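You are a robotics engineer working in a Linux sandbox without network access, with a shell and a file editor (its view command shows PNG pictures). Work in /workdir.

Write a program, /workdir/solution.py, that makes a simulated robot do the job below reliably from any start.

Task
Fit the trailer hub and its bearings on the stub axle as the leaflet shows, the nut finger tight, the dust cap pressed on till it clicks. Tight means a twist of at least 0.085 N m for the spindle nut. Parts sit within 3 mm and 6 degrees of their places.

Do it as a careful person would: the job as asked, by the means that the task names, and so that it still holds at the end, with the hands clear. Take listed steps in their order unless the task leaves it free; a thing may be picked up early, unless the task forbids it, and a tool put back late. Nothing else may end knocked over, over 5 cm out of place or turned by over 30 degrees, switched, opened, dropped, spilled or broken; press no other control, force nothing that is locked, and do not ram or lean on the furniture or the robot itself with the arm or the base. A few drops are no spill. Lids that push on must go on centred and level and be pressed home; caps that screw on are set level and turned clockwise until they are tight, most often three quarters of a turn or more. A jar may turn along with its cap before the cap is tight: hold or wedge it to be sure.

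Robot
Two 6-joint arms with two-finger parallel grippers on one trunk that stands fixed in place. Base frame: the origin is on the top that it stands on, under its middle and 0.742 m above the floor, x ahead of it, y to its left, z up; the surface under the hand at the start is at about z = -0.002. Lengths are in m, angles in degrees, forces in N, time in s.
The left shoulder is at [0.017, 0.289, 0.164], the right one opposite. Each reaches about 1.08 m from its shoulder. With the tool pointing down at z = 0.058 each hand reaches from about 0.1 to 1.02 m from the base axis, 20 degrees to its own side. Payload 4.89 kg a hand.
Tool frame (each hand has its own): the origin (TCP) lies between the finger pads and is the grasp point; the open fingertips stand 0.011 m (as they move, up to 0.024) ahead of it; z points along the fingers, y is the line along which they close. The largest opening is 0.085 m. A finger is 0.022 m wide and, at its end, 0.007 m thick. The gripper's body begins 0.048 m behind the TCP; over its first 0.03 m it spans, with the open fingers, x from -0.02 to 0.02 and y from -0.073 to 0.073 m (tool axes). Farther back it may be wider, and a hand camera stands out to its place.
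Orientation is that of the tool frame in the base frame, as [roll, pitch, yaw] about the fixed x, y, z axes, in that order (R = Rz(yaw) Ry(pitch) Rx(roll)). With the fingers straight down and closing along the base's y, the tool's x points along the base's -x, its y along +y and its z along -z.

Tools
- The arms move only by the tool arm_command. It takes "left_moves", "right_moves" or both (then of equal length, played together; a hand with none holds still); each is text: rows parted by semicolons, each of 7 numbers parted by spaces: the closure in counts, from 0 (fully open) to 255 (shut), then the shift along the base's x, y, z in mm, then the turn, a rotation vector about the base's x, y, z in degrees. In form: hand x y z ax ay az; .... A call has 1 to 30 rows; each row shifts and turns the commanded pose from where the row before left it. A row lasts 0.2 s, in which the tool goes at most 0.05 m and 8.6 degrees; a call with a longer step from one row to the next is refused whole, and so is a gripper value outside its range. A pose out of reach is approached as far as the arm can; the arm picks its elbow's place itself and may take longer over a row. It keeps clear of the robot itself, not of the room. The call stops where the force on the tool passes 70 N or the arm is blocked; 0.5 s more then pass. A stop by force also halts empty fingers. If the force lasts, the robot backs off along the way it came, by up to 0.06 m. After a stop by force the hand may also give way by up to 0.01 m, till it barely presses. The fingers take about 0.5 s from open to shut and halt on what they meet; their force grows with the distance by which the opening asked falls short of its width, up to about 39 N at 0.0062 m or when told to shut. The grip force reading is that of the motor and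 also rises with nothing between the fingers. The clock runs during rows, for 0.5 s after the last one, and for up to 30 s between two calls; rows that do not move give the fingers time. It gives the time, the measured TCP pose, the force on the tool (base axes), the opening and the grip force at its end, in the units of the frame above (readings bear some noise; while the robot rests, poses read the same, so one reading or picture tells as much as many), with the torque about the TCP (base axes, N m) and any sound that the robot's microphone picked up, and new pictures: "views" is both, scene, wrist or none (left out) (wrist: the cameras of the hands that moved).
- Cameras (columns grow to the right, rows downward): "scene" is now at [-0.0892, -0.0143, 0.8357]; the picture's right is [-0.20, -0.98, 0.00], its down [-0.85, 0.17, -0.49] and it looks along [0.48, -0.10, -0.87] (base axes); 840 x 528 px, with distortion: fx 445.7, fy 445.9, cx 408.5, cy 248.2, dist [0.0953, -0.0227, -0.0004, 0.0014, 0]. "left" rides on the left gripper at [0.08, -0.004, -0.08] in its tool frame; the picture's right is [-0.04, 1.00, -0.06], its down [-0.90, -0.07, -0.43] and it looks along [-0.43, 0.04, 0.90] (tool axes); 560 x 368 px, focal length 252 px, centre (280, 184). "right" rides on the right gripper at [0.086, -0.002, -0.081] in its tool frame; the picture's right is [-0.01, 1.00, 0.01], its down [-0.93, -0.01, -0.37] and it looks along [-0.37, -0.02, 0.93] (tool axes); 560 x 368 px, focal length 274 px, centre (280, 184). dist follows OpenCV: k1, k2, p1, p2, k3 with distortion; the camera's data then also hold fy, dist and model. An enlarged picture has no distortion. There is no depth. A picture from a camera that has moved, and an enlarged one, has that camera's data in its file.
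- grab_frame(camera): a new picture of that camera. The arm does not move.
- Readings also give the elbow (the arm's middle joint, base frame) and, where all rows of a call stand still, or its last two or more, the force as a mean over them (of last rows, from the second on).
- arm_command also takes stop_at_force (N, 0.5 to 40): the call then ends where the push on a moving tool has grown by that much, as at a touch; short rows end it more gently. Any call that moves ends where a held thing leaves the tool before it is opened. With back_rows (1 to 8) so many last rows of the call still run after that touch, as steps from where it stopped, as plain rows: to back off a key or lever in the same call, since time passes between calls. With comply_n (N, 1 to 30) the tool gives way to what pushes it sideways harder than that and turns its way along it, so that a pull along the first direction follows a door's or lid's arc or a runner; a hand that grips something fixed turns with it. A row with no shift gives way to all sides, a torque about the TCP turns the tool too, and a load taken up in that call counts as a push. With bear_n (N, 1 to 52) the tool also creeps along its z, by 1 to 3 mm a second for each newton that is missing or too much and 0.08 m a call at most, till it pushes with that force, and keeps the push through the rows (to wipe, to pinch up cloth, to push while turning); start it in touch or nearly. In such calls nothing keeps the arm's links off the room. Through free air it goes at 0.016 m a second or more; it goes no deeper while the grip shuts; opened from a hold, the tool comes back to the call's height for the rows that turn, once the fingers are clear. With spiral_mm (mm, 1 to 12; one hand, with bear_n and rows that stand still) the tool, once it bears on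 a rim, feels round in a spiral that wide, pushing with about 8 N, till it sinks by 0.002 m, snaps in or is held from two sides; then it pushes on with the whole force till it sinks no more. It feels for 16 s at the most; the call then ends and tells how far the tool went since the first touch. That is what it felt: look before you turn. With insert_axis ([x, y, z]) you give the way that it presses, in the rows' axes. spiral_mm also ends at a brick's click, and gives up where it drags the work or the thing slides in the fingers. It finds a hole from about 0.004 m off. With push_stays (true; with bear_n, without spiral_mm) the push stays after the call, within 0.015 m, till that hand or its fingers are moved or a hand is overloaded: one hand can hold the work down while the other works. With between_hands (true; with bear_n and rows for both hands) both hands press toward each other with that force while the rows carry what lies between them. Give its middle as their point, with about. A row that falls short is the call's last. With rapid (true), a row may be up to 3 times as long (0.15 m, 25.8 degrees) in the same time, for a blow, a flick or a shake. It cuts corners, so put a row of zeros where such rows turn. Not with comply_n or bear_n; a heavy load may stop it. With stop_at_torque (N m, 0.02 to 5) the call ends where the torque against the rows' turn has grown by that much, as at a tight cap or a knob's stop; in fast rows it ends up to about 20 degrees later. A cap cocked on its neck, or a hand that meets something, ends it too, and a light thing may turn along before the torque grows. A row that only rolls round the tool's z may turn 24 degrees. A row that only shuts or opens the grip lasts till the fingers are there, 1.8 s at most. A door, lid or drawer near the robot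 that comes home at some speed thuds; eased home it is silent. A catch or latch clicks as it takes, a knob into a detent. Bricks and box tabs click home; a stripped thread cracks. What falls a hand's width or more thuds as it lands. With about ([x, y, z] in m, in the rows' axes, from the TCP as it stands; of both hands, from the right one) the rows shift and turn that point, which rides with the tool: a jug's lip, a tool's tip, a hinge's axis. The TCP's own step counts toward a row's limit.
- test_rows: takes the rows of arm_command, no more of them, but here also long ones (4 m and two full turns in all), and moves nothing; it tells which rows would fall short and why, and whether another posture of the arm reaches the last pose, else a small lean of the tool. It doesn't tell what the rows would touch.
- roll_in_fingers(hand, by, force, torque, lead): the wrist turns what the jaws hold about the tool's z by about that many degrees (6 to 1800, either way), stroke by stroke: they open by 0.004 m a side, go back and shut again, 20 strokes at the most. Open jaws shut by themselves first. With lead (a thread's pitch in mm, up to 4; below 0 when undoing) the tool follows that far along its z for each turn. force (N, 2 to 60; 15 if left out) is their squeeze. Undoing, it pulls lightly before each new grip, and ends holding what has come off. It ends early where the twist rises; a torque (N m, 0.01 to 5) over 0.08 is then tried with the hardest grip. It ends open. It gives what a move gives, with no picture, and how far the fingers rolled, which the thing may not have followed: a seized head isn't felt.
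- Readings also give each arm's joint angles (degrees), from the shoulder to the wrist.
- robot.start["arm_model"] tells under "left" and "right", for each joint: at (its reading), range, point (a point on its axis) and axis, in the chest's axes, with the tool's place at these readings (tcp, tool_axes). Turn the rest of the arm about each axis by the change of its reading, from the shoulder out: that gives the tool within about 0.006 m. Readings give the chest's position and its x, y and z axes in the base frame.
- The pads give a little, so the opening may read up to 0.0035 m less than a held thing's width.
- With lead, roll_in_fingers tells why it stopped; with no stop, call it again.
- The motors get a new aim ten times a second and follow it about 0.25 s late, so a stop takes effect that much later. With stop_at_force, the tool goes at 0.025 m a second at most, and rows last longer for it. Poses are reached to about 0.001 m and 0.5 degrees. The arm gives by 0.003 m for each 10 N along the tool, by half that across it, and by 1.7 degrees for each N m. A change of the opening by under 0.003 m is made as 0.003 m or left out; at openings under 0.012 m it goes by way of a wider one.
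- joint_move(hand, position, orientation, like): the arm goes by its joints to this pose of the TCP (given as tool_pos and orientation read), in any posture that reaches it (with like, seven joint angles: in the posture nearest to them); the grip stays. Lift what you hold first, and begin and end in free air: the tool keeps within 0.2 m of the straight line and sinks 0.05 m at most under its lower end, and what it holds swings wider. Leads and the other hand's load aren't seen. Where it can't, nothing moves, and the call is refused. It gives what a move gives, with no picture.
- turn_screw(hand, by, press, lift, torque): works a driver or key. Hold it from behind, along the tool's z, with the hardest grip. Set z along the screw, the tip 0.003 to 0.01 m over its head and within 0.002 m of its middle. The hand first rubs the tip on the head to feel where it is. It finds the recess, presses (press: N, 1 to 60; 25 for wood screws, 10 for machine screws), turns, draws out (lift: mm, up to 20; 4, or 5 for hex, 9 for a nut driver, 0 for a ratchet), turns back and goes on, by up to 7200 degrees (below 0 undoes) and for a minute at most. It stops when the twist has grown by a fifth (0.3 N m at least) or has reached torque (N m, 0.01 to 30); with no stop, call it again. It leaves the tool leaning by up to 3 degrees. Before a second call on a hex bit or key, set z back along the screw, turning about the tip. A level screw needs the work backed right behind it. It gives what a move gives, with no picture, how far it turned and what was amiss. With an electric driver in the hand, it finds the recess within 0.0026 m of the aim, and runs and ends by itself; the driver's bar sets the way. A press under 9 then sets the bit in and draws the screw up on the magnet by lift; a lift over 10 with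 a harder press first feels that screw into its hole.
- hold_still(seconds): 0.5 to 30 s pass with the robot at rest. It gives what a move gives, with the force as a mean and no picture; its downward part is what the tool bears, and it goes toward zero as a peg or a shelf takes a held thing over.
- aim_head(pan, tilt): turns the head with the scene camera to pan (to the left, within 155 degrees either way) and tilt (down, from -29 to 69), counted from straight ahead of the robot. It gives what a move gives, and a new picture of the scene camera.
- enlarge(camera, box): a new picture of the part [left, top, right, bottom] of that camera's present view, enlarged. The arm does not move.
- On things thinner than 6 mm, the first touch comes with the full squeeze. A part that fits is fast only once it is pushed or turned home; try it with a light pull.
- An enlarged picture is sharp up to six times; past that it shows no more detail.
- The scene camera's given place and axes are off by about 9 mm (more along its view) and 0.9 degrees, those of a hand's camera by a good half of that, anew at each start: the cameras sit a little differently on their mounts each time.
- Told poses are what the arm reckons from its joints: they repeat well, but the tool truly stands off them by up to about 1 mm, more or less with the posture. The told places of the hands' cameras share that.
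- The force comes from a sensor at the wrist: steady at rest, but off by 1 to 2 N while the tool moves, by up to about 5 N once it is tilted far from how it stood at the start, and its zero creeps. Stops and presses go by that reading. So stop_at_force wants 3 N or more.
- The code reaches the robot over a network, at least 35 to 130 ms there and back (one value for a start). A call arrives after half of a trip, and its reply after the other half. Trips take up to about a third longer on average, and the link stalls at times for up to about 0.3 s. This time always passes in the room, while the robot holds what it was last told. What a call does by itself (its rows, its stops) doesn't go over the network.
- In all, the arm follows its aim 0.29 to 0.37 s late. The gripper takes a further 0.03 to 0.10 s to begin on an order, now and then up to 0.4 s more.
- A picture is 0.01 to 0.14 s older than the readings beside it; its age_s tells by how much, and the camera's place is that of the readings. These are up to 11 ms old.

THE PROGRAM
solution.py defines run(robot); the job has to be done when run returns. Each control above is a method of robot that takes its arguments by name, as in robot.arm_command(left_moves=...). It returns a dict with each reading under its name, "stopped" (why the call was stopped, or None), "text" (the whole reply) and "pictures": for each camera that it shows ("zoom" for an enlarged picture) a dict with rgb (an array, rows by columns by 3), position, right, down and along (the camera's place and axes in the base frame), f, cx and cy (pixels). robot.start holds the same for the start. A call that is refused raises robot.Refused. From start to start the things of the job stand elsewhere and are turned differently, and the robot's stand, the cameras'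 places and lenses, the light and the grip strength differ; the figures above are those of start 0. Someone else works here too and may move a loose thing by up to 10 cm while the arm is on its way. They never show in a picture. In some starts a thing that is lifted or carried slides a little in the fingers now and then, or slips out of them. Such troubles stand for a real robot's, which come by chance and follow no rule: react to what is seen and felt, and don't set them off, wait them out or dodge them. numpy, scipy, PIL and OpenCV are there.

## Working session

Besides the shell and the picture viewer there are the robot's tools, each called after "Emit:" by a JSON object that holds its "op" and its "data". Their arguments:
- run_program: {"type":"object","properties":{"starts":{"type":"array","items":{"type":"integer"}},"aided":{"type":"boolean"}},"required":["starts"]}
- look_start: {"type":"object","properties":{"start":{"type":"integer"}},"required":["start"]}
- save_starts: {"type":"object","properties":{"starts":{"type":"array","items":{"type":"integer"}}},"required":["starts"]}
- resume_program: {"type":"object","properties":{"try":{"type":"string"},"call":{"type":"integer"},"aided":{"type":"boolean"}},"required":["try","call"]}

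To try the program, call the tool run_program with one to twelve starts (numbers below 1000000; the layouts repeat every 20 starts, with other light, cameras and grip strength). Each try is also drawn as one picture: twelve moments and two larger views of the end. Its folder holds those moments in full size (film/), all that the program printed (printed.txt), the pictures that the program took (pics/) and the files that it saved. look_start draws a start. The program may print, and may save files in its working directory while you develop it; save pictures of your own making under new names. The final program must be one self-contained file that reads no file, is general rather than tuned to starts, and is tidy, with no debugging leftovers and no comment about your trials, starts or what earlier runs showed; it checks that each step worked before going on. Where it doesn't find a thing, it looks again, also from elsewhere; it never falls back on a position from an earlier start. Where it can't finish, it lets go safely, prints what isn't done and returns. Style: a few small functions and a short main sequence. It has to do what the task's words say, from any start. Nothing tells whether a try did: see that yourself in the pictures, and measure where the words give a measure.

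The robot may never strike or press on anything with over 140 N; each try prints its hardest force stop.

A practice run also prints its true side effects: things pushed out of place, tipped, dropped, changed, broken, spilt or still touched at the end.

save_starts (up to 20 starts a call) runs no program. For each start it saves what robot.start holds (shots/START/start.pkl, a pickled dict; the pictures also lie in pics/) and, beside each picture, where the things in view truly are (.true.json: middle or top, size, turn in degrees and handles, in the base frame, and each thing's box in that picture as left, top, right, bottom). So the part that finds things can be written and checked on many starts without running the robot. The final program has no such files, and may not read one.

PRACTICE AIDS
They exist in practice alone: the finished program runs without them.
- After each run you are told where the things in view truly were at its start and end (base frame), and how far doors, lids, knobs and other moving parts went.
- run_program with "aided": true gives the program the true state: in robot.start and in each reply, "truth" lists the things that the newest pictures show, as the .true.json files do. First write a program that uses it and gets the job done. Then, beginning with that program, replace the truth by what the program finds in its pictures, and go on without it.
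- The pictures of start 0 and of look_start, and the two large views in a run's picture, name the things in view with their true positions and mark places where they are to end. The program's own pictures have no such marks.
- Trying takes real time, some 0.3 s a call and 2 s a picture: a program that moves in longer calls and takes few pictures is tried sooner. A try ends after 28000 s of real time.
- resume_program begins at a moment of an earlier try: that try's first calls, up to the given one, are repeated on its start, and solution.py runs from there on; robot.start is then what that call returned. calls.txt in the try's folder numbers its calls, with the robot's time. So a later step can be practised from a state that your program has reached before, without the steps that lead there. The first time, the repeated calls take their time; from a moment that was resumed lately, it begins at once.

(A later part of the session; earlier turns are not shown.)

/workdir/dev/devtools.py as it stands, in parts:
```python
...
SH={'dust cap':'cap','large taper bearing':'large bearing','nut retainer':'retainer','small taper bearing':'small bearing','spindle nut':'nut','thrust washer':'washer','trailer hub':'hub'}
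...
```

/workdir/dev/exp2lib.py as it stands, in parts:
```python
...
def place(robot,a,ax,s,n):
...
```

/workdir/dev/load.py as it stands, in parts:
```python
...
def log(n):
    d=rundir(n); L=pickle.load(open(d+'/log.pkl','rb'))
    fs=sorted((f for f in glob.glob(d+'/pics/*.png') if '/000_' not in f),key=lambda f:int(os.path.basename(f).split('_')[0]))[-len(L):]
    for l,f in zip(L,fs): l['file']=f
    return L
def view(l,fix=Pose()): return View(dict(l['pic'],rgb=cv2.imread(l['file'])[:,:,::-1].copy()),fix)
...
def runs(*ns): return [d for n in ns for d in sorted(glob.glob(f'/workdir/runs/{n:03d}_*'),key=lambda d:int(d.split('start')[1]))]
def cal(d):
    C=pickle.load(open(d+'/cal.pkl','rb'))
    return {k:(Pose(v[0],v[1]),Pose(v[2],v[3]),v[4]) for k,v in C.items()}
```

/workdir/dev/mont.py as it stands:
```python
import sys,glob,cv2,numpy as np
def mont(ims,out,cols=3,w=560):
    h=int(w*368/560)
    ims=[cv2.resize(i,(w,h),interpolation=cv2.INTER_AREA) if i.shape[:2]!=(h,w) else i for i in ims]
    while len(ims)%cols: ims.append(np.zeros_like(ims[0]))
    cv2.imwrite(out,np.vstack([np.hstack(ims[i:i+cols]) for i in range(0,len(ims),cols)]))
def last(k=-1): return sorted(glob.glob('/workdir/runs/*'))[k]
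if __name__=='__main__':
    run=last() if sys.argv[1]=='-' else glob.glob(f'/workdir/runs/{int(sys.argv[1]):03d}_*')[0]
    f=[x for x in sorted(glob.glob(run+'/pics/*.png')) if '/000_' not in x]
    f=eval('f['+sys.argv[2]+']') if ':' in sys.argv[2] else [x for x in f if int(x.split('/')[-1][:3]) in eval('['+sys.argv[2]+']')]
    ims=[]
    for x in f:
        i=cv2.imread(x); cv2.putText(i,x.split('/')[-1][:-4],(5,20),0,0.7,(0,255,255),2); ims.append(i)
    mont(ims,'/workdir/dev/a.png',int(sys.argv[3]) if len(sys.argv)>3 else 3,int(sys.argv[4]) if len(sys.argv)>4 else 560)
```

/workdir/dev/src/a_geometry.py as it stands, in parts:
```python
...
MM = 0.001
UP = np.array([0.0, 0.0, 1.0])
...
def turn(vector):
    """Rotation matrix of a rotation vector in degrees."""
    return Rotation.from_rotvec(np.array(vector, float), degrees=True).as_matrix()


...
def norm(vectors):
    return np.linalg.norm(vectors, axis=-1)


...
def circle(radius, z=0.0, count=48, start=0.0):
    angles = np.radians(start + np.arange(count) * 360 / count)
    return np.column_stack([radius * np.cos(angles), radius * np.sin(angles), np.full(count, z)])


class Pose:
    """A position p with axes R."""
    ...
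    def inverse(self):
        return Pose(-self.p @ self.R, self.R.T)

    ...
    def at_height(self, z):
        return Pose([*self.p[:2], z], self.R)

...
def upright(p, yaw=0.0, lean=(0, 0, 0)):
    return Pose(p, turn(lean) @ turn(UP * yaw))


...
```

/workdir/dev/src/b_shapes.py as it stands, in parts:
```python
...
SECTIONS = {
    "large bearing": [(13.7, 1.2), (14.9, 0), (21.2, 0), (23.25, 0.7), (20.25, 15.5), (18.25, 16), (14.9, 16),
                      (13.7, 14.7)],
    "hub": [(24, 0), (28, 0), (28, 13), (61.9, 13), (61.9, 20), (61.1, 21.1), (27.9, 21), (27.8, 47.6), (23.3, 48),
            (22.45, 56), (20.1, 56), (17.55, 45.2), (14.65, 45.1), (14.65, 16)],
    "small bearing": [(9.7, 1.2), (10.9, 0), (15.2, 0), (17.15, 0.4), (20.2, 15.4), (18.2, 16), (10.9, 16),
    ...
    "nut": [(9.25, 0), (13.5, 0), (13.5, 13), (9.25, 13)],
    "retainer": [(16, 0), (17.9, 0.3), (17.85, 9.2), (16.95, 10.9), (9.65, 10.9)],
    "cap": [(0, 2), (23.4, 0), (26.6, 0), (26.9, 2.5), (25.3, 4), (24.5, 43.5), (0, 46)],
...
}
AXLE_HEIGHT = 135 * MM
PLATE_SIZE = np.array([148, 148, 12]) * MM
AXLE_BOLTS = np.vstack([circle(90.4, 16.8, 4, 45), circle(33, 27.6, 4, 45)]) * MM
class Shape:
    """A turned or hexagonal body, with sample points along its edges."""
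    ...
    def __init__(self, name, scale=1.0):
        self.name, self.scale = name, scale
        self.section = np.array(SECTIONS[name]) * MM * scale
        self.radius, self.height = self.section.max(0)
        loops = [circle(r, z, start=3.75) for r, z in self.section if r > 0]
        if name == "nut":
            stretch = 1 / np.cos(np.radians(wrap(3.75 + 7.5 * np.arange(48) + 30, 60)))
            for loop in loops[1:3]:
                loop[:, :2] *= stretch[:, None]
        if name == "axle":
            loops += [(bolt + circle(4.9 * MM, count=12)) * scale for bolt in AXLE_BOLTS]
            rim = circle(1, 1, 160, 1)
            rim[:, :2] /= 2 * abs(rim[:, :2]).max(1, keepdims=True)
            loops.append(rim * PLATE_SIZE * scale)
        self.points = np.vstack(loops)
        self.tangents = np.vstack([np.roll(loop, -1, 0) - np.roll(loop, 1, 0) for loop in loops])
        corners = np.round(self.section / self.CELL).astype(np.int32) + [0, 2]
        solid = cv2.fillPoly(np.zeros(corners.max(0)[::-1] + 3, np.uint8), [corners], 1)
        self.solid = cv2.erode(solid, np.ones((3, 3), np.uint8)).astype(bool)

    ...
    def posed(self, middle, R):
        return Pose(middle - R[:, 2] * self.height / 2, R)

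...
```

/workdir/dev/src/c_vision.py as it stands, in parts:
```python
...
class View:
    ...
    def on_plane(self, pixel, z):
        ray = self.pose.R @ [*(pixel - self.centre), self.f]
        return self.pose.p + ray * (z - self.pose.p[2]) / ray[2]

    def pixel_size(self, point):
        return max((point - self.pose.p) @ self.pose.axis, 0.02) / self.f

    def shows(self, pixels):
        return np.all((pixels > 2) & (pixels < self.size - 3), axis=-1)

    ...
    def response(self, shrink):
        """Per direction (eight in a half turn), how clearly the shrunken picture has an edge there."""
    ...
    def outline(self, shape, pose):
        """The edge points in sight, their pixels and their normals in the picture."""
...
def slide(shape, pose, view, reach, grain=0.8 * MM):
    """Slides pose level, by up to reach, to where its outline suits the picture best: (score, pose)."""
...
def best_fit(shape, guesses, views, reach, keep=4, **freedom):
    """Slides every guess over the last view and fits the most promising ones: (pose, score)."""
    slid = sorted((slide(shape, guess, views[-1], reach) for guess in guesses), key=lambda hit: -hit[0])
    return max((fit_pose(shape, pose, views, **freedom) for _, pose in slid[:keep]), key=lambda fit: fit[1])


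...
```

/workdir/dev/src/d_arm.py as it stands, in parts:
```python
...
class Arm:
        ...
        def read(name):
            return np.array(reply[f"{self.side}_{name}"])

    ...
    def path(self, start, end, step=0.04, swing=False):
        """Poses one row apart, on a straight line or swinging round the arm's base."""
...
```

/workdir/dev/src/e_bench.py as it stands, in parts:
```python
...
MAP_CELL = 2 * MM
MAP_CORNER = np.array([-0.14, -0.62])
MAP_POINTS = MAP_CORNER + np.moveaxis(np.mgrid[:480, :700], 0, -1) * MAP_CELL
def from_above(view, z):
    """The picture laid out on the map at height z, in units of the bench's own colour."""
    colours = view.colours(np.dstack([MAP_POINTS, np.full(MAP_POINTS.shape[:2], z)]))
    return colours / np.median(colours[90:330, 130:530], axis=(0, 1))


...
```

View /workdir/dev/a.png

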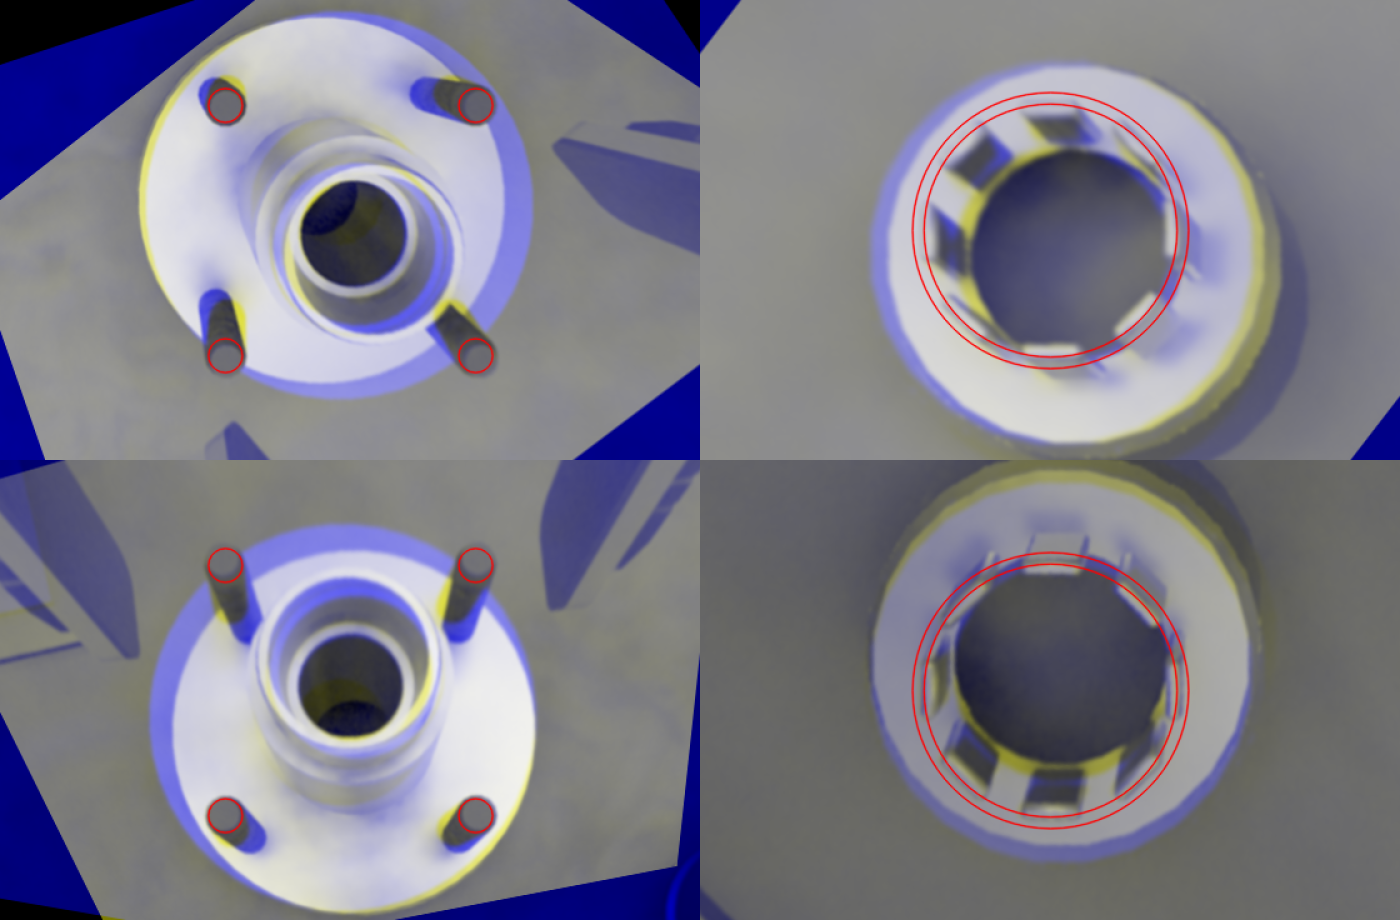

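```bash
cd /workdir/dev; python3 - <<'E'
s=open('src/b_shapes.py').read()
s=s.replace('''    "retainer": [(16, 0), (17.9, 0.3), (17.85, 9.2), (16.95, 10.9), (9.65, 10.9)],''','''    "retainer": [(16, 0), (17.9, 0.3), (17.85, 9.2), (16.95, 10.9), (9.65, 10.9), (9.65, 8), (16, 8)],''')
s=s.replace('''        if name == "axle":
''','''        if name == "hub":
            loops += [(stud + circle(r, z, 16)) * MM * scale for stud in circle(50, 0, 4, 45)
                      for r, z in ((6, 21), (6, 41.8), (4.8, 43))]
        if name == "retainer":
            self.height = CROWN_HEIGHT * scale
        if name == "axle":
''')
s=s.replace('''AXLE_HEIGHT = 135 * MM
''','''CROWN_HEIGHT = 16 * MM
AXLE_HEIGHT = 135 * MM
''')
s=s.replace("        self.points = np.vstack(loops)\n","        self.loops, self.points = loops, np.vstack(loops)\n")
open('src/b_shapes.py','w').write(s)
E
cat > t_obj.py <<'E'
from load import *
def round_things(view,z):
    size=view.pixel_size(view.on_plane(view.size/2,z))
    shrink=max(1,round(0.8*MM/size))
    sigma=12*MM/size/shrink
    small=[cv2.resize(m,None,fx=.25,fy=.25,interpolation=cv2.INTER_AREA) for m in view.response(shrink)]
    dens=np.array([cv2.GaussianBlur(m,(0,0),sigma/4) for m in small])
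    ness=np.sort(dens,0)[:4].mean(0)
    peaks=np.argwhere(ness==ndimage.maximum_filter(ness,int(sigma/2)+1))
    return [(ness[r,c]/np.median(ness),view.on_plane((np.array([c,r])+.5)*4*shrink,z)) for r,c in peaks],ness
ims=[]
for d in runs(11):
    if not os.path.exists(d+'/cal.pkl'): continue
    L=log(d); C=cal(d); fix,ax,s=C['scene']
    T=[l for l in L if l['tag']=='whole'][0]['truth']; P=[]; t=time.time()
    for l in L:
        if l['tag']=='tile':
            v=view(l,fix); p,ness=round_things(v,ax.p[2]+0.012); P+=p
            if d.endswith('56'): ims.append(cv2.addWeighted(v.rgb[:,:,::-1],0.7,cv2.resize(np.dstack([0*ness,0*ness,np.clip(ness*2500,0,255)]).astype(np.uint8),tuple(v.size)),1,0))
    P.sort(key=lambda p:-p[0]); X=np.array([p[1] for p in P]); S=np.array([p[0] for p in P])
    o=[]
    for n in SH.values():
        if n in T:
            dd=norm((X-T[n]['centre'])[:,:2]); k=np.argmin(dd); o.append(f'{n[:3]} #{k} {S[k]:.1f} {dd[k]/MM:.0f}mm')
    print(d[-3:],'%.1fs'%(time.time()-t),len(P),[(S>x).sum() for x in (1.3,1.5,2)],*o,sep=' | ')
mont(ims,'a.png',3,500)
E
python3 t_obj.py | sed 's/np.int64//g'
```

```text
t41 | 0.6s | 464 | [(173), (145), (126)] | cap #58 5.6 16mm | lar #4 9.5 7mm | ret #5 9.2 4mm | sma #17 7.7 10mm | nut #43 6.1 11mm | was #29 6.7 9mm | hub #0 10.5 27mm
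t47 | 0.6s | 436 | [(214), (200), (181)] | cap #93 4.4 15mm | lar #2 9.7 8mm | ret #14 8.3 9mm | sma #23 7.2 4mm | nut #36 6.5 2mm | was #34 6.6 7mm | hub #92 4.4 20mm
t54 | 0.6s | 474 | [(222), (172), (143)] | cap #87 4.7 11mm | lar #2 12.7 8mm | ret #5 11.7 7mm | sma #18 8.7 8mm | nut #25 8.4 9mm | was #30 8.1 4mm | hub #32 8.0 31mm
t55 | 0.6s | 458 | [(222), (185), (161)] | cap #38 7.2 9mm | lar #10 10.2 7mm | ret #0 11.9 3mm | sma #21 8.7 9mm | nut #79 5.6 5mm | was #13 9.7 2mm | hub #3 11.1 25mm
t56 | 0.6s | 453 | [(146), (139), (122)] | cap #52 5.3 18mm | lar #3 9.2 8mm | ret #7 8.8 4mm | sma #41 5.7 7mm | nut #24 6.9 2mm | was #137 1.6 9mm | hub #9 8.7 28mm
t59 | 0.6s | 461 | [(151), (142), (130)] | cap #39 6.3 19mm | lar #12 8.6 6mm | ret #14 8.5 4mm | sma #17 8.1 5mm | nut #43 6.1 4mm | was #48 5.7 5mm | hub #1 10.2 20mm
t63 | 0.6s | 416 | [(187), (162), (153)] | cap #76 5.5 11mm | lar #9 10.3 7mm | ret #14 9.4 7mm | sma #44 6.8 7mm | nut #26 8.2 5mm | was #45 6.8 8mm | hub #8 10.3 17mm
```

View /workdir/dev/a.png

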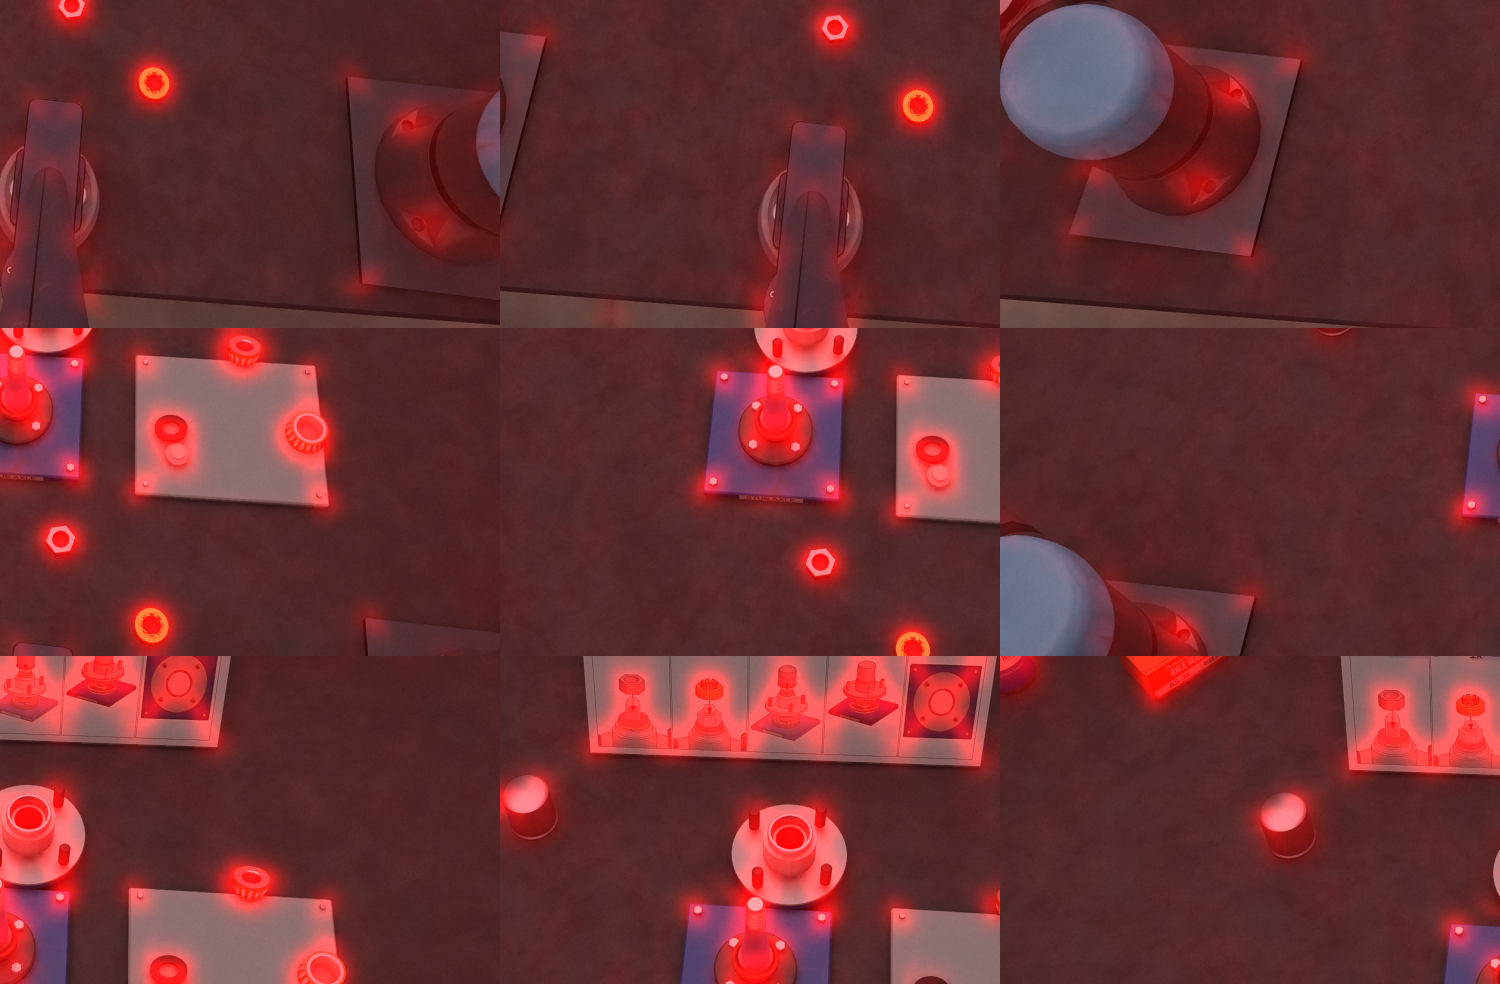

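```bash
cd /workdir/dev; cat > src/g_finding.py <<'E'
# ---------------------------------------------------------------- finding the parts

def white_box(white, size, yaws):
    """Where a rectangle of this size best covers a white area and leaves its surroundings free."""
    cells = np.moveaxis(np.mgrid[-130:131, -130:131], 0, -1) * MAP_CELL
    fits = []
    for yaw in yaws:
        beyond = (abs(cells @ turn(UP * yaw)[:2, :2]) - np.divide(size, 2)).max(2)
        inside, border = beyond < 0, (beyond >= 0) & (beyond < 12 * MM)
        match = cv2.filter2D(white, -1, inside / inside.sum() - border / border.sum(), borderType=cv2.BORDER_REPLICATE)
        fits.append((match.max(), yaw, *MAP_POINTS.reshape(-1, 2)[match.argmax()]))
    _, yaw, x, y = max(fits)
    return upright([x, y, 0], yaw)


def slab(near, far, half_width, z):
    return np.array([[near, -half_width, z], [far, -half_width, z], [far, half_width, z], [near, half_width, z]])


def map_cells(points):
    cells = np.round((points[..., :2] - MAP_CORNER) / MAP_CELL).astype(np.int32)
    return np.clip(cells, 0, np.array(MAP_POINTS.shape[:2], np.int32) - 1)


def height_at(relief, points):
    cells = map_cells(points)
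    return relief[cells[..., 0], cells[..., 1]]


def raised(relief, loops):
    """The height map with everything inside each loop raised to that loop's height."""
    tops = np.full_like(relief, -1)
    for loop in sorted(loops, key=lambda points: points[:, 2].max()):
        cv2.fillConvexPoly(tops, cv2.convexHull(map_cells(loop)[:, ::-1].copy()), float(loop[:, 2].max()))
    return np.maximum(relief, tops)


def round_spots(view):
    """Pixels round which edges run in all directions."""
    size = view.pixel_size(view.on_plane(view.size / 2, 0))
    shrink = max(1, round(0.8 * MM / size))
    blur = 12 * MM / size / shrink
    density = np.sort([cv2.GaussianBlur(edges, (0, 0), blur) for edges in view.response(shrink)], axis=0)[:4].mean(0)
    peaks = (density == ndimage.maximum_filter(density, int(2 * blur) + 1)) & (density > 1.3 * np.median(density))
    return (np.argwhere(peaks)[:, ::-1] + 0.5) * shrink - 0.5


def attitudes(shape, tilts, directions=12):
    """Ways of lying: leaning by each of the tilts in each direction, and turned where that shows."""
    spins = {"nut": range(0, 60, 15), "hub": range(0, 90, 10)}.get(shape.name, [0])
    return [turn(UP * way) @ turn([0, tilt, 0]) @ turn(UP * spin)
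            for tilt in tilts if tilt <= 90 or shape.name not in REVERSIBLE
            for way in np.arange(directions if tilt % 180 else 1) * 360 / directions
            for spin in (spins if tilt % 180 == 0 else spins[::len(spins) // 2 + 1] if shape.name == "hub" else spins)]


def tints(shape, pose, view):
    """Share of brass colour within the outline, and the brightness of its upper face."""
    points, _, _ = view.outline(shape, pose)
    middle = shape.middle(pose)
    colours = view.colours(np.vstack([middle + (points - middle) * k for k in (0.85, 0.95)]))
    brass = (colours[:, 0] - colours[:, 2]) / (colours.sum(1) + 30) > 0.2
    return brass.mean(), np.percentile(colours.mean(1), 80)


REVERSIBLE = ("washer", "nut")
TRAY_SIZE = (0.166, 0.206)
POST = np.array([-0.04, 0.06, 0])


class Bench:
    """What stands where: the fixed things as a height map, and the parts' poses as last seen."""

    def __init__(self, view, axle, scale):
        self.axle, self.scale, self.z = axle, scale, axle.p[2]
        self.shapes = {name: Shape(name, scale) for name in SECTIONS}
        self.poses = {"axle": axle}
        white = ndimage.binary_fill_holes(from_above(view, self.z + 4 * MM).min(2) > 1.5).astype(np.float32)
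        tray = white_box(white, TRAY_SIZE, [axle.yaw]).at_height(self.z)
        self.leaflet = white_box(white, (0.12, 0.42), range(-20, 21, 2)).at_height(self.z) @ Pose([-0.06, 0, 0])
        loops = [tray.place(slab(-0.083, 0.083, 0.103, 8 * MM)), tray.place(POST + circle(12 * MM, 18 * MM))]
        loops += [self.leaflet.place(slab(z / 2 - 0.005, 0.2, 0.23, z)) for z in np.arange(0.01, 0.31, 0.01)]
        self.ground = raised(np.full(MAP_POINTS.shape[:2], self.z, np.float32), loops)

    def relief(self, without=()):
        return raised(self.ground, [pose.place(loop) for name, pose in self.poses.items() if name not in without
                                    for loop in self.shapes[name].loops])

    def on_leaflet(self, point):
        x, y, _ = self.leaflet.inverse().place(point)
        return x > 0 and abs(y) < 0.21 + 0.3 * x

    def resting(self, shape, R, view, pixel, relief):
        """The pose with attitude R whose middle is seen at pixel and that rests on what lies there."""
        ray = np.linspace(view.on_plane(pixel, self.z + 0.1), view.on_plane(pixel, self.z), 51)
        below = -((shape.points - UP * shape.height / 2) @ R[2]).min()
        return shape.posed(ray[np.argmax(ray[:, 2] - below <= height_at(relief, ray))], R)


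E
cat > t_find.py <<'E'
from load import *
ims=[]
for d in runs(11):
    if not os.path.exists(d+'/cal.pkl'): continue
    L=log(d); C=cal(d); fix,ax,s=C['scene']
    l=[l for l in L if l['tag']=='whole'][0]; T=l['truth']; t=time.time(); v=view(l,fix)
    B=Bench(v,ax,s); rel=B.relief(); print(d[-3:],'%.1fs'%(time.time()-t),B.leaflet.p,B.leaflet.yaw,T['leaflet']['centre'],T['leaflet']['yaw']+90,T['leaflet']['size'])
    V=[view(l,fix) for l in L if l['tag']=='tile']; t=time.time()
    S=[(v,p) for v in V for p in round_spots(v) if not B.on_leaflet(v.on_plane(p,B.z+0.02))]; print(len(S),'%.1fs'%(time.time()-t))
    for n in SH.values():
        sh=B.shapes[n]; t=time.time()
        hits=sorted(((*slide(sh,B.resting(sh,R,v,p,rel),v,0.012+sh.radius/2),v) for v,p in S for R in attitudes(sh,[0])[::3 if n=='hub' else 1]),key=lambda h:-h[0])
        out=[];seen=[]
        for sc,P,v in hits:
            if any(norm(P.p-q)<0.02 for q in seen): continue
            seen.append(P.p)
            Q,s2=best_fit(sh,[sh.posed(sh.middle(P),R) for R in attitudes(sh,[0,18],8)],[v],0.008,keep=2,rise=0.5)
            e=norm((sh.middle(Q)-T[n]['centre'])[:2])/MM
            out.append(('*%.0f '%e if e<15 else '')+'%.2f %.2f b%.2f l%.0f'%(sc,s2,*tints(sh,Q,v)))
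            if len(out)==5: break
        print('  ',n[:5].ljust(5),'%.1fs'%(time.time()-t),' | '.join(out))
    m=from_above(view(l,fix),B.z); im=np.clip(m*70,0,255); im[...,0]+=np.clip((rel-B.z)*5000,0,100); ims.append(np.clip(im,0,255).astype(np.uint8)[::-1,::-1,::-1])
mont(ims[:6],'a.png',3,400)
E
python3 t_find.py
```

```text
Traceback (most recent call last):
  File "/workdir/dev/t_find.py", line 7, in <module>
    B=Bench(v,ax,s); rel=B.relief(); print(d[-3:],'%.1fs'%(time.time()-t),B.leaflet.p,B.leaflet.yaw,T['leaflet']['centre'],T['leaflet']['yaw']+90,T['leaflet']['size'])
                                                                                                    ~^^^^^^^^^^^
KeyError: 'leaflet'
```

```bash
cd /workdir/dev; sed -i "s/,T\['leaflet'\]\['centre'\],T\['leaflet'\]\['yaw'\]+90,T\['leaflet'\]\['size'\])/,[T['leaflet'][k] for k in ('centre','yaw','size')] if 'leaflet' in T else '')/" t_find.py; python3 t_find.py | head -64
```

```text
t41 0.3s [ 0.06   -0.62   -0.0013] 0.0 
175 1.4s
   cap   0.3s *2 0.88 0.68 b0.00 l153 | 0.72 0.37 b0.00 l106 | 0.68 0.46 b0.00 l85 | 0.68 0.50 b0.00 l85 | 0.68 0.42 b0.00 l86
   large 0.3s *1 0.92 0.64 b0.03 l208 | 0.61 0.32 b0.00 l138 | 0.59 0.23 b0.74 l184 | 0.56 0.33 b0.00 l76 | 0.55 0.19 b0.05 l213
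   retai 0.3s *0 0.88 0.56 b0.77 l192 | 0.82 0.56 b0.00 l120 | 0.80 0.45 b0.07 l213 | 0.69 0.24 b0.11 l156 | 0.54 0.25 b0.00 l114
   small 0.3s *1 0.91 0.67 b0.06 l206 | 0.77 0.48 b0.00 l162 | 0.72 0.39 b0.82 l165 | 0.56 0.33 b0.11 l108 | 0.49 0.30 b0.00 l105
   nut   0.7s 0.69 0.29 b0.99 l192 | 0.67 0.53 b0.03 l197 | *2 0.60 0.74 b0.00 l179 | 0.55 0.24 b0.00 l33 | 0.52 0.25 b0.03 l202
   washe 0.2s 0.94 0.61 b0.03 l201 | *0 0.92 0.76 b0.00 l152 | 0.78 0.35 b0.70 l152 | 0.67 0.40 b0.08 l88 | 0.58 0.34 b0.00 l123
   hub   1.4s *2 0.61 0.56 b0.00 l196 | 0.29 0.09 b0.00 l122 | 0.27 0.10 b0.00 l123 | 0.27 0.12 b0.01 l121 | 0.27 0.07 b0.01 l204
t47 0.3s [ 0.464   0.0201 -0.0016] -2.0 
162 1.5s
   cap   0.2s *2 0.86 0.76 b0.00 l163 | 0.69 0.40 b0.00 l126 | 0.67 0.38 b0.00 l90 | 0.67 0.37 b0.00 l122 | 0.66 0.39 b0.00 l91
   large 0.3s *0 0.89 0.63 b0.00 l227 | 0.65 0.36 b0.00 l167 | 0.51 0.17 b0.00 l248 | 0.50 0.21 b0.70 l147 | 0.49 0.19 b0.00 l132
   retai 0.3s *2 0.86 0.57 b0.70 l145 | 0.84 0.28 b0.00 l248 | 0.72 0.46 b0.00 l74 | 0.70 0.25 b0.00 l226 | 0.55 0.23 b0.00 l101
   small 0.3s *2 0.90 0.50 b0.00 l236 | 0.62 0.54 b0.00 l75 | 0.60 0.36 b0.00 l96 | 0.57 0.23 b0.56 l134 | 0.53 0.23 b0.01 l105
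   nut   0.7s *1 0.82 0.78 b0.00 l213 | 0.69 0.41 b0.00 l125 | 0.52 0.29 b0.00 l84 | 0.52 0.19 b0.70 l151 | 0.50 0.19 b0.00 l196
   washe 0.2s 0.95 0.46 b0.00 l237 | *1 0.80 0.48 b0.00 l84 | 0.72 0.35 b0.62 l134 | 0.65 0.31 b0.00 l100 | 0.57 0.20 b0.00 l138
   hub   1.4s *2 0.66 0.58 b0.00 l215 | 0.33 0.10 b0.00 l111 | 0.29 0.29 b0.00 l111 | 0.28 0.13 b0.01 l139 | 0.27 0.09 b0.00 l129
t54 0.3s [ 0.06   -0.6221 -0.0027] 2.0 
216 1.4s
   cap   0.3s *1 0.86 0.68 b0.00 l128 | 0.81 0.39 b0.00 l101 | 0.68 0.49 b0.00 l91 | 0.68 0.48 b0.00 l88 | 0.65 0.55 b0.00 l89
   large 0.4s *2 0.90 0.66 b0.00 l223 | 0.64 0.34 b0.00 l133 | 0.63 0.21 b0.58 l181 | 0.59 0.24 b0.01 l251 | 0.55 0.29 b0.00 l66
   retai 0.3s *2 0.89 0.61 b0.55 l181 | 0.88 0.46 b0.00 l251 | 0.85 0.58 b0.00 l112 | 0.68 0.28 b0.00 l228 | 0.64 0.31 b0.00 l99
   small 0.3s *2 0.90 0.61 b0.01 l243 | 0.80 0.48 b0.00 l136 | 0.70 0.28 b0.51 l160 | 0.67 0.30 b0.00 l119 | 0.55 0.21 b0.00 l131
   nut   0.8s *2 0.90 0.84 b0.00 l192 | 0.64 0.20 b0.72 l178 | 0.59 0.24 b0.00 l174 | 0.58 0.55 b0.43 l95 | 0.55 0.14 b0.00 l251
   washe 0.3s 0.96 0.59 b0.00 l235 | *2 0.93 0.77 b0.00 l125 | 0.80 0.36 b0.51 l148 | 0.79 0.41 b0.00 l80 | 0.61 0.29 b0.00 l88
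   hub   1.7s *1 0.73 0.58 b0.00 l187 | 0.39 0.12 b0.00 l111 | 0.32 0.10 b0.00 l124 | 0.31 0.10 b0.00 l159 | 0.30 0.10 b0.01 l188
t55 0.3s [ 0.5046  0.1504 -0.0017] -8.0 
177 1.3s
   cap   0.3s *3 0.87 0.67 b0.00 l148 | 0.78 0.39 b0.00 l97 | 0.55 0.27 b0.16 l66 | 0.52 0.53 b0.00 l63 | 0.50 0.16 b0.00 l192
   large 0.3s *1 0.92 0.58 b0.07 l229 | 0.68 0.35 b0.00 l131 | 0.65 0.31 b0.04 l242 | 0.64 0.23 b0.69 l152 | 0.56 0.21 b0.00 l176
   retai 0.3s 0.91 0.57 b0.00 l126 | 0.88 0.53 b0.00 l242 | *3 0.81 0.56 b0.83 l151 | 0.75 0.22 b0.07 l186 | 0.70 0.30 b0.00 l114
   small 0.3s *1 0.89 0.63 b0.05 l234 | 0.88 0.49 b0.00 l160 | 0.64 0.27 b0.68 l144 | 0.62 0.22 b0.05 l198 | 0.57 0.40 b0.00 l60
   nut   0.7s *2 0.91 0.81 b0.00 l199 | 0.62 0.24 b0.80 l147 | 0.61 0.08 b0.00 l199 | 0.59 0.20 b0.00 l244 | 0.58 0.23 b0.01 l130
   washe 0.2s *1 0.95 0.74 b0.00 l144 | 0.93 0.58 b0.00 l232 | 0.80 0.34 b0.00 l98 | 0.75 0.40 b0.71 l142 | 0.63 0.18 b0.13 l106
   hub   1.4s *1 0.72 0.55 b0.00 l198 | 0.46 0.18 b0.05 l179 | 0.36 0.12 b0.00 l96 | 0.36 0.09 b0.70 l164 | 0.32 0.12 b0.02 l212
t56 0.3s [ 0.6101  0.0198 -0.0073] 4.0 
124 1.3s
   cap   0.2s *3 0.84 0.61 b0.00 l119 | 0.67 0.34 b0.00 l101 | 0.52 0.27 b0.00 l29 | 0.51 0.38 b0.00 l75 | 0.43 0.60 b0.00 l142
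   large 0.3s *1 0.80 0.59 b0.07 l160 | 0.63 0.26 b0.00 l93 | 0.62 0.34 b0.00 l125 | 0.54 0.21 b0.69 l162 | 0.49 0.36 b0.00 l53
   retai 0.2s *1 0.87 0.61 b0.85 l163 | 0.75 0.43 b0.00 l70 | 0.62 0.69 b0.00 l93 | 0.55 0.26 b0.01 l168 | 0.55 0.44 b0.00 l87
   small 0.2s 0.63 0.95 b0.00 l93 | 0.63 0.38 b0.00 l86 | 0.62 0.33 b0.73 l134 | 0.58 0.32 b0.00 l95 | 0.50 0.22 b0.00 l102
   nut   0.5s *3 0.89 0.86 b0.00 l199 | 0.70 0.76 b0.00 l92 | 0.54 0.23 b0.80 l161 | 0.49 0.24 b0.00 l83 | 0.48 0.26 b0.71 l68
   washe 0.2s *4 0.81 0.63 b0.00 l87 | 0.79 0.42 b0.73 l137 | 0.78 0.38 b0.00 l96 | 0.66 0.35 b0.00 l83 | 0.52 0.52 b0.08 l105
   hub   1.0s *2 0.64 0.58 b0.00 l171 | 0.30 0.28 b0.00 l55 | *2 0.29 0.51 b0.00 l173 | 0.26 0.13 b0.05 l103 | 0.26 0.15 b0.76 l103
t59 0.3s [ 0.6343 -0.0037 -0.0029] -6.000000000000001 
130 1.3s
   cap   0.2s *1 0.85 0.74 b0.00 l109 | 0.66 0.36 b0.00 l128 | 0.55 0.53 b0.00 l225 | 0.47 0.28 b0.02 l60 | 0.45 0.24 b0.76 l86
   large 0.3s *2 0.91 0.56 b0.00 l210 | 0.60 0.34 b0.00 l158 | 0.57 0.28 b0.82 l138 | 0.55 0.30 b0.84 l81 | 0.53 0.18 b0.02 l235
   retai 0.2s *2 0.82 0.51 b0.94 l138 | 0.82 0.54 b0.00 l236 | 0.76 0.24 b0.00 l177 | 0.75 0.55 b0.00 l101 | 0.55 0.33 b0.00 l67
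   small 0.2s *2 0.88 0.59 b0.02 l230 | 0.72 0.32 b0.84 l133 | 0.72 0.44 b0.00 l139 | 0.57 0.31 b0.85 l81 | 0.55 0.23 b0.00 l192
   nut   0.5s *1 0.88 0.83 b0.00 l154 | 0.70 0.24 b0.83 l133 | 0.65 0.25 b0.00 l198 | 0.58 0.27 b0.87 l82 | 0.54 0.26 b0.00 l236
   washe 0.2s 0.94 0.63 b0.00 l226 | *1 0.89 0.76 b0.00 l123 | 0.71 0.35 b0.92 l143 | 0.63 0.18 b0.00 l81 | 0.61 0.33 b0.00 l67
   hub   1.1s *2 0.65 0.56 b0.00 l222 | 0.31 0.15 b0.60 l69 | 0.30 0.27 b0.75 l87 | 0.29 0.11 b0.00 l103 | 0.28 0.09 b0.00 l219
t63 0.3s [ 0.066  -0.62   -0.0067] 0.0 
179 1.4s
   cap   0.3s *2 0.84 0.65 b0.00 l137 | 0.73 0.48 b0.00 l189 | 0.58 0.38 b0.00 l210 | 0.55 0.22 b0.00 l39 | 0.50 0.24 b0.00 l68
   large 0.3s *2 0.91 0.61 b0.00 l216 | 0.68 0.35 b0.00 l140 | 0.60 0.23 b0.01 l222 | 0.50 0.20 b0.00 l208 | 0.49 0.23 b0.00 l66
   retai 0.3s 0.85 0.52 b0.00 l232 | 0.76 0.46 b0.00 l61 | 0.71 0.26 b0.00 l220 | 0.67 0.47 b0.00 l88 | 0.57 0.30 b0.00 l163
   small 0.3s *1 0.90 0.65 b0.01 l224 | 0.66 0.33 b0.00 l106 | 0.66 0.35 b0.00 l96 | 0.57 0.27 b0.00 l102 | 0.57 0.18 b0.00 l182
   nut   0.7s *4 0.87 0.79 b0.00 l209 | 0.66 0.25 b0.08 l131 | 0.62 0.38 b0.00 l232 | 0.59 0.37 b0.00 l96 | 0.51 0.21 b0.00 l175
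   washe 0.2s 0.96 0.60 b0.00 l221 | *1 0.85 0.50 b0.00 l95 | 0.78 0.50 b0.00 l89 | 0.56 0.20 b0.00 l69 | 0.55 0.16 b0.00 l92
   hub   1.4s *2 0.66 0.62 b0.00 l200 | 0.35 0.08 b0.59 l177 | 0.30 0.14 b0.00 l113 | 0.29 0.05 b0.00 l154 | 0.29 0.13 b0.01 l211
```

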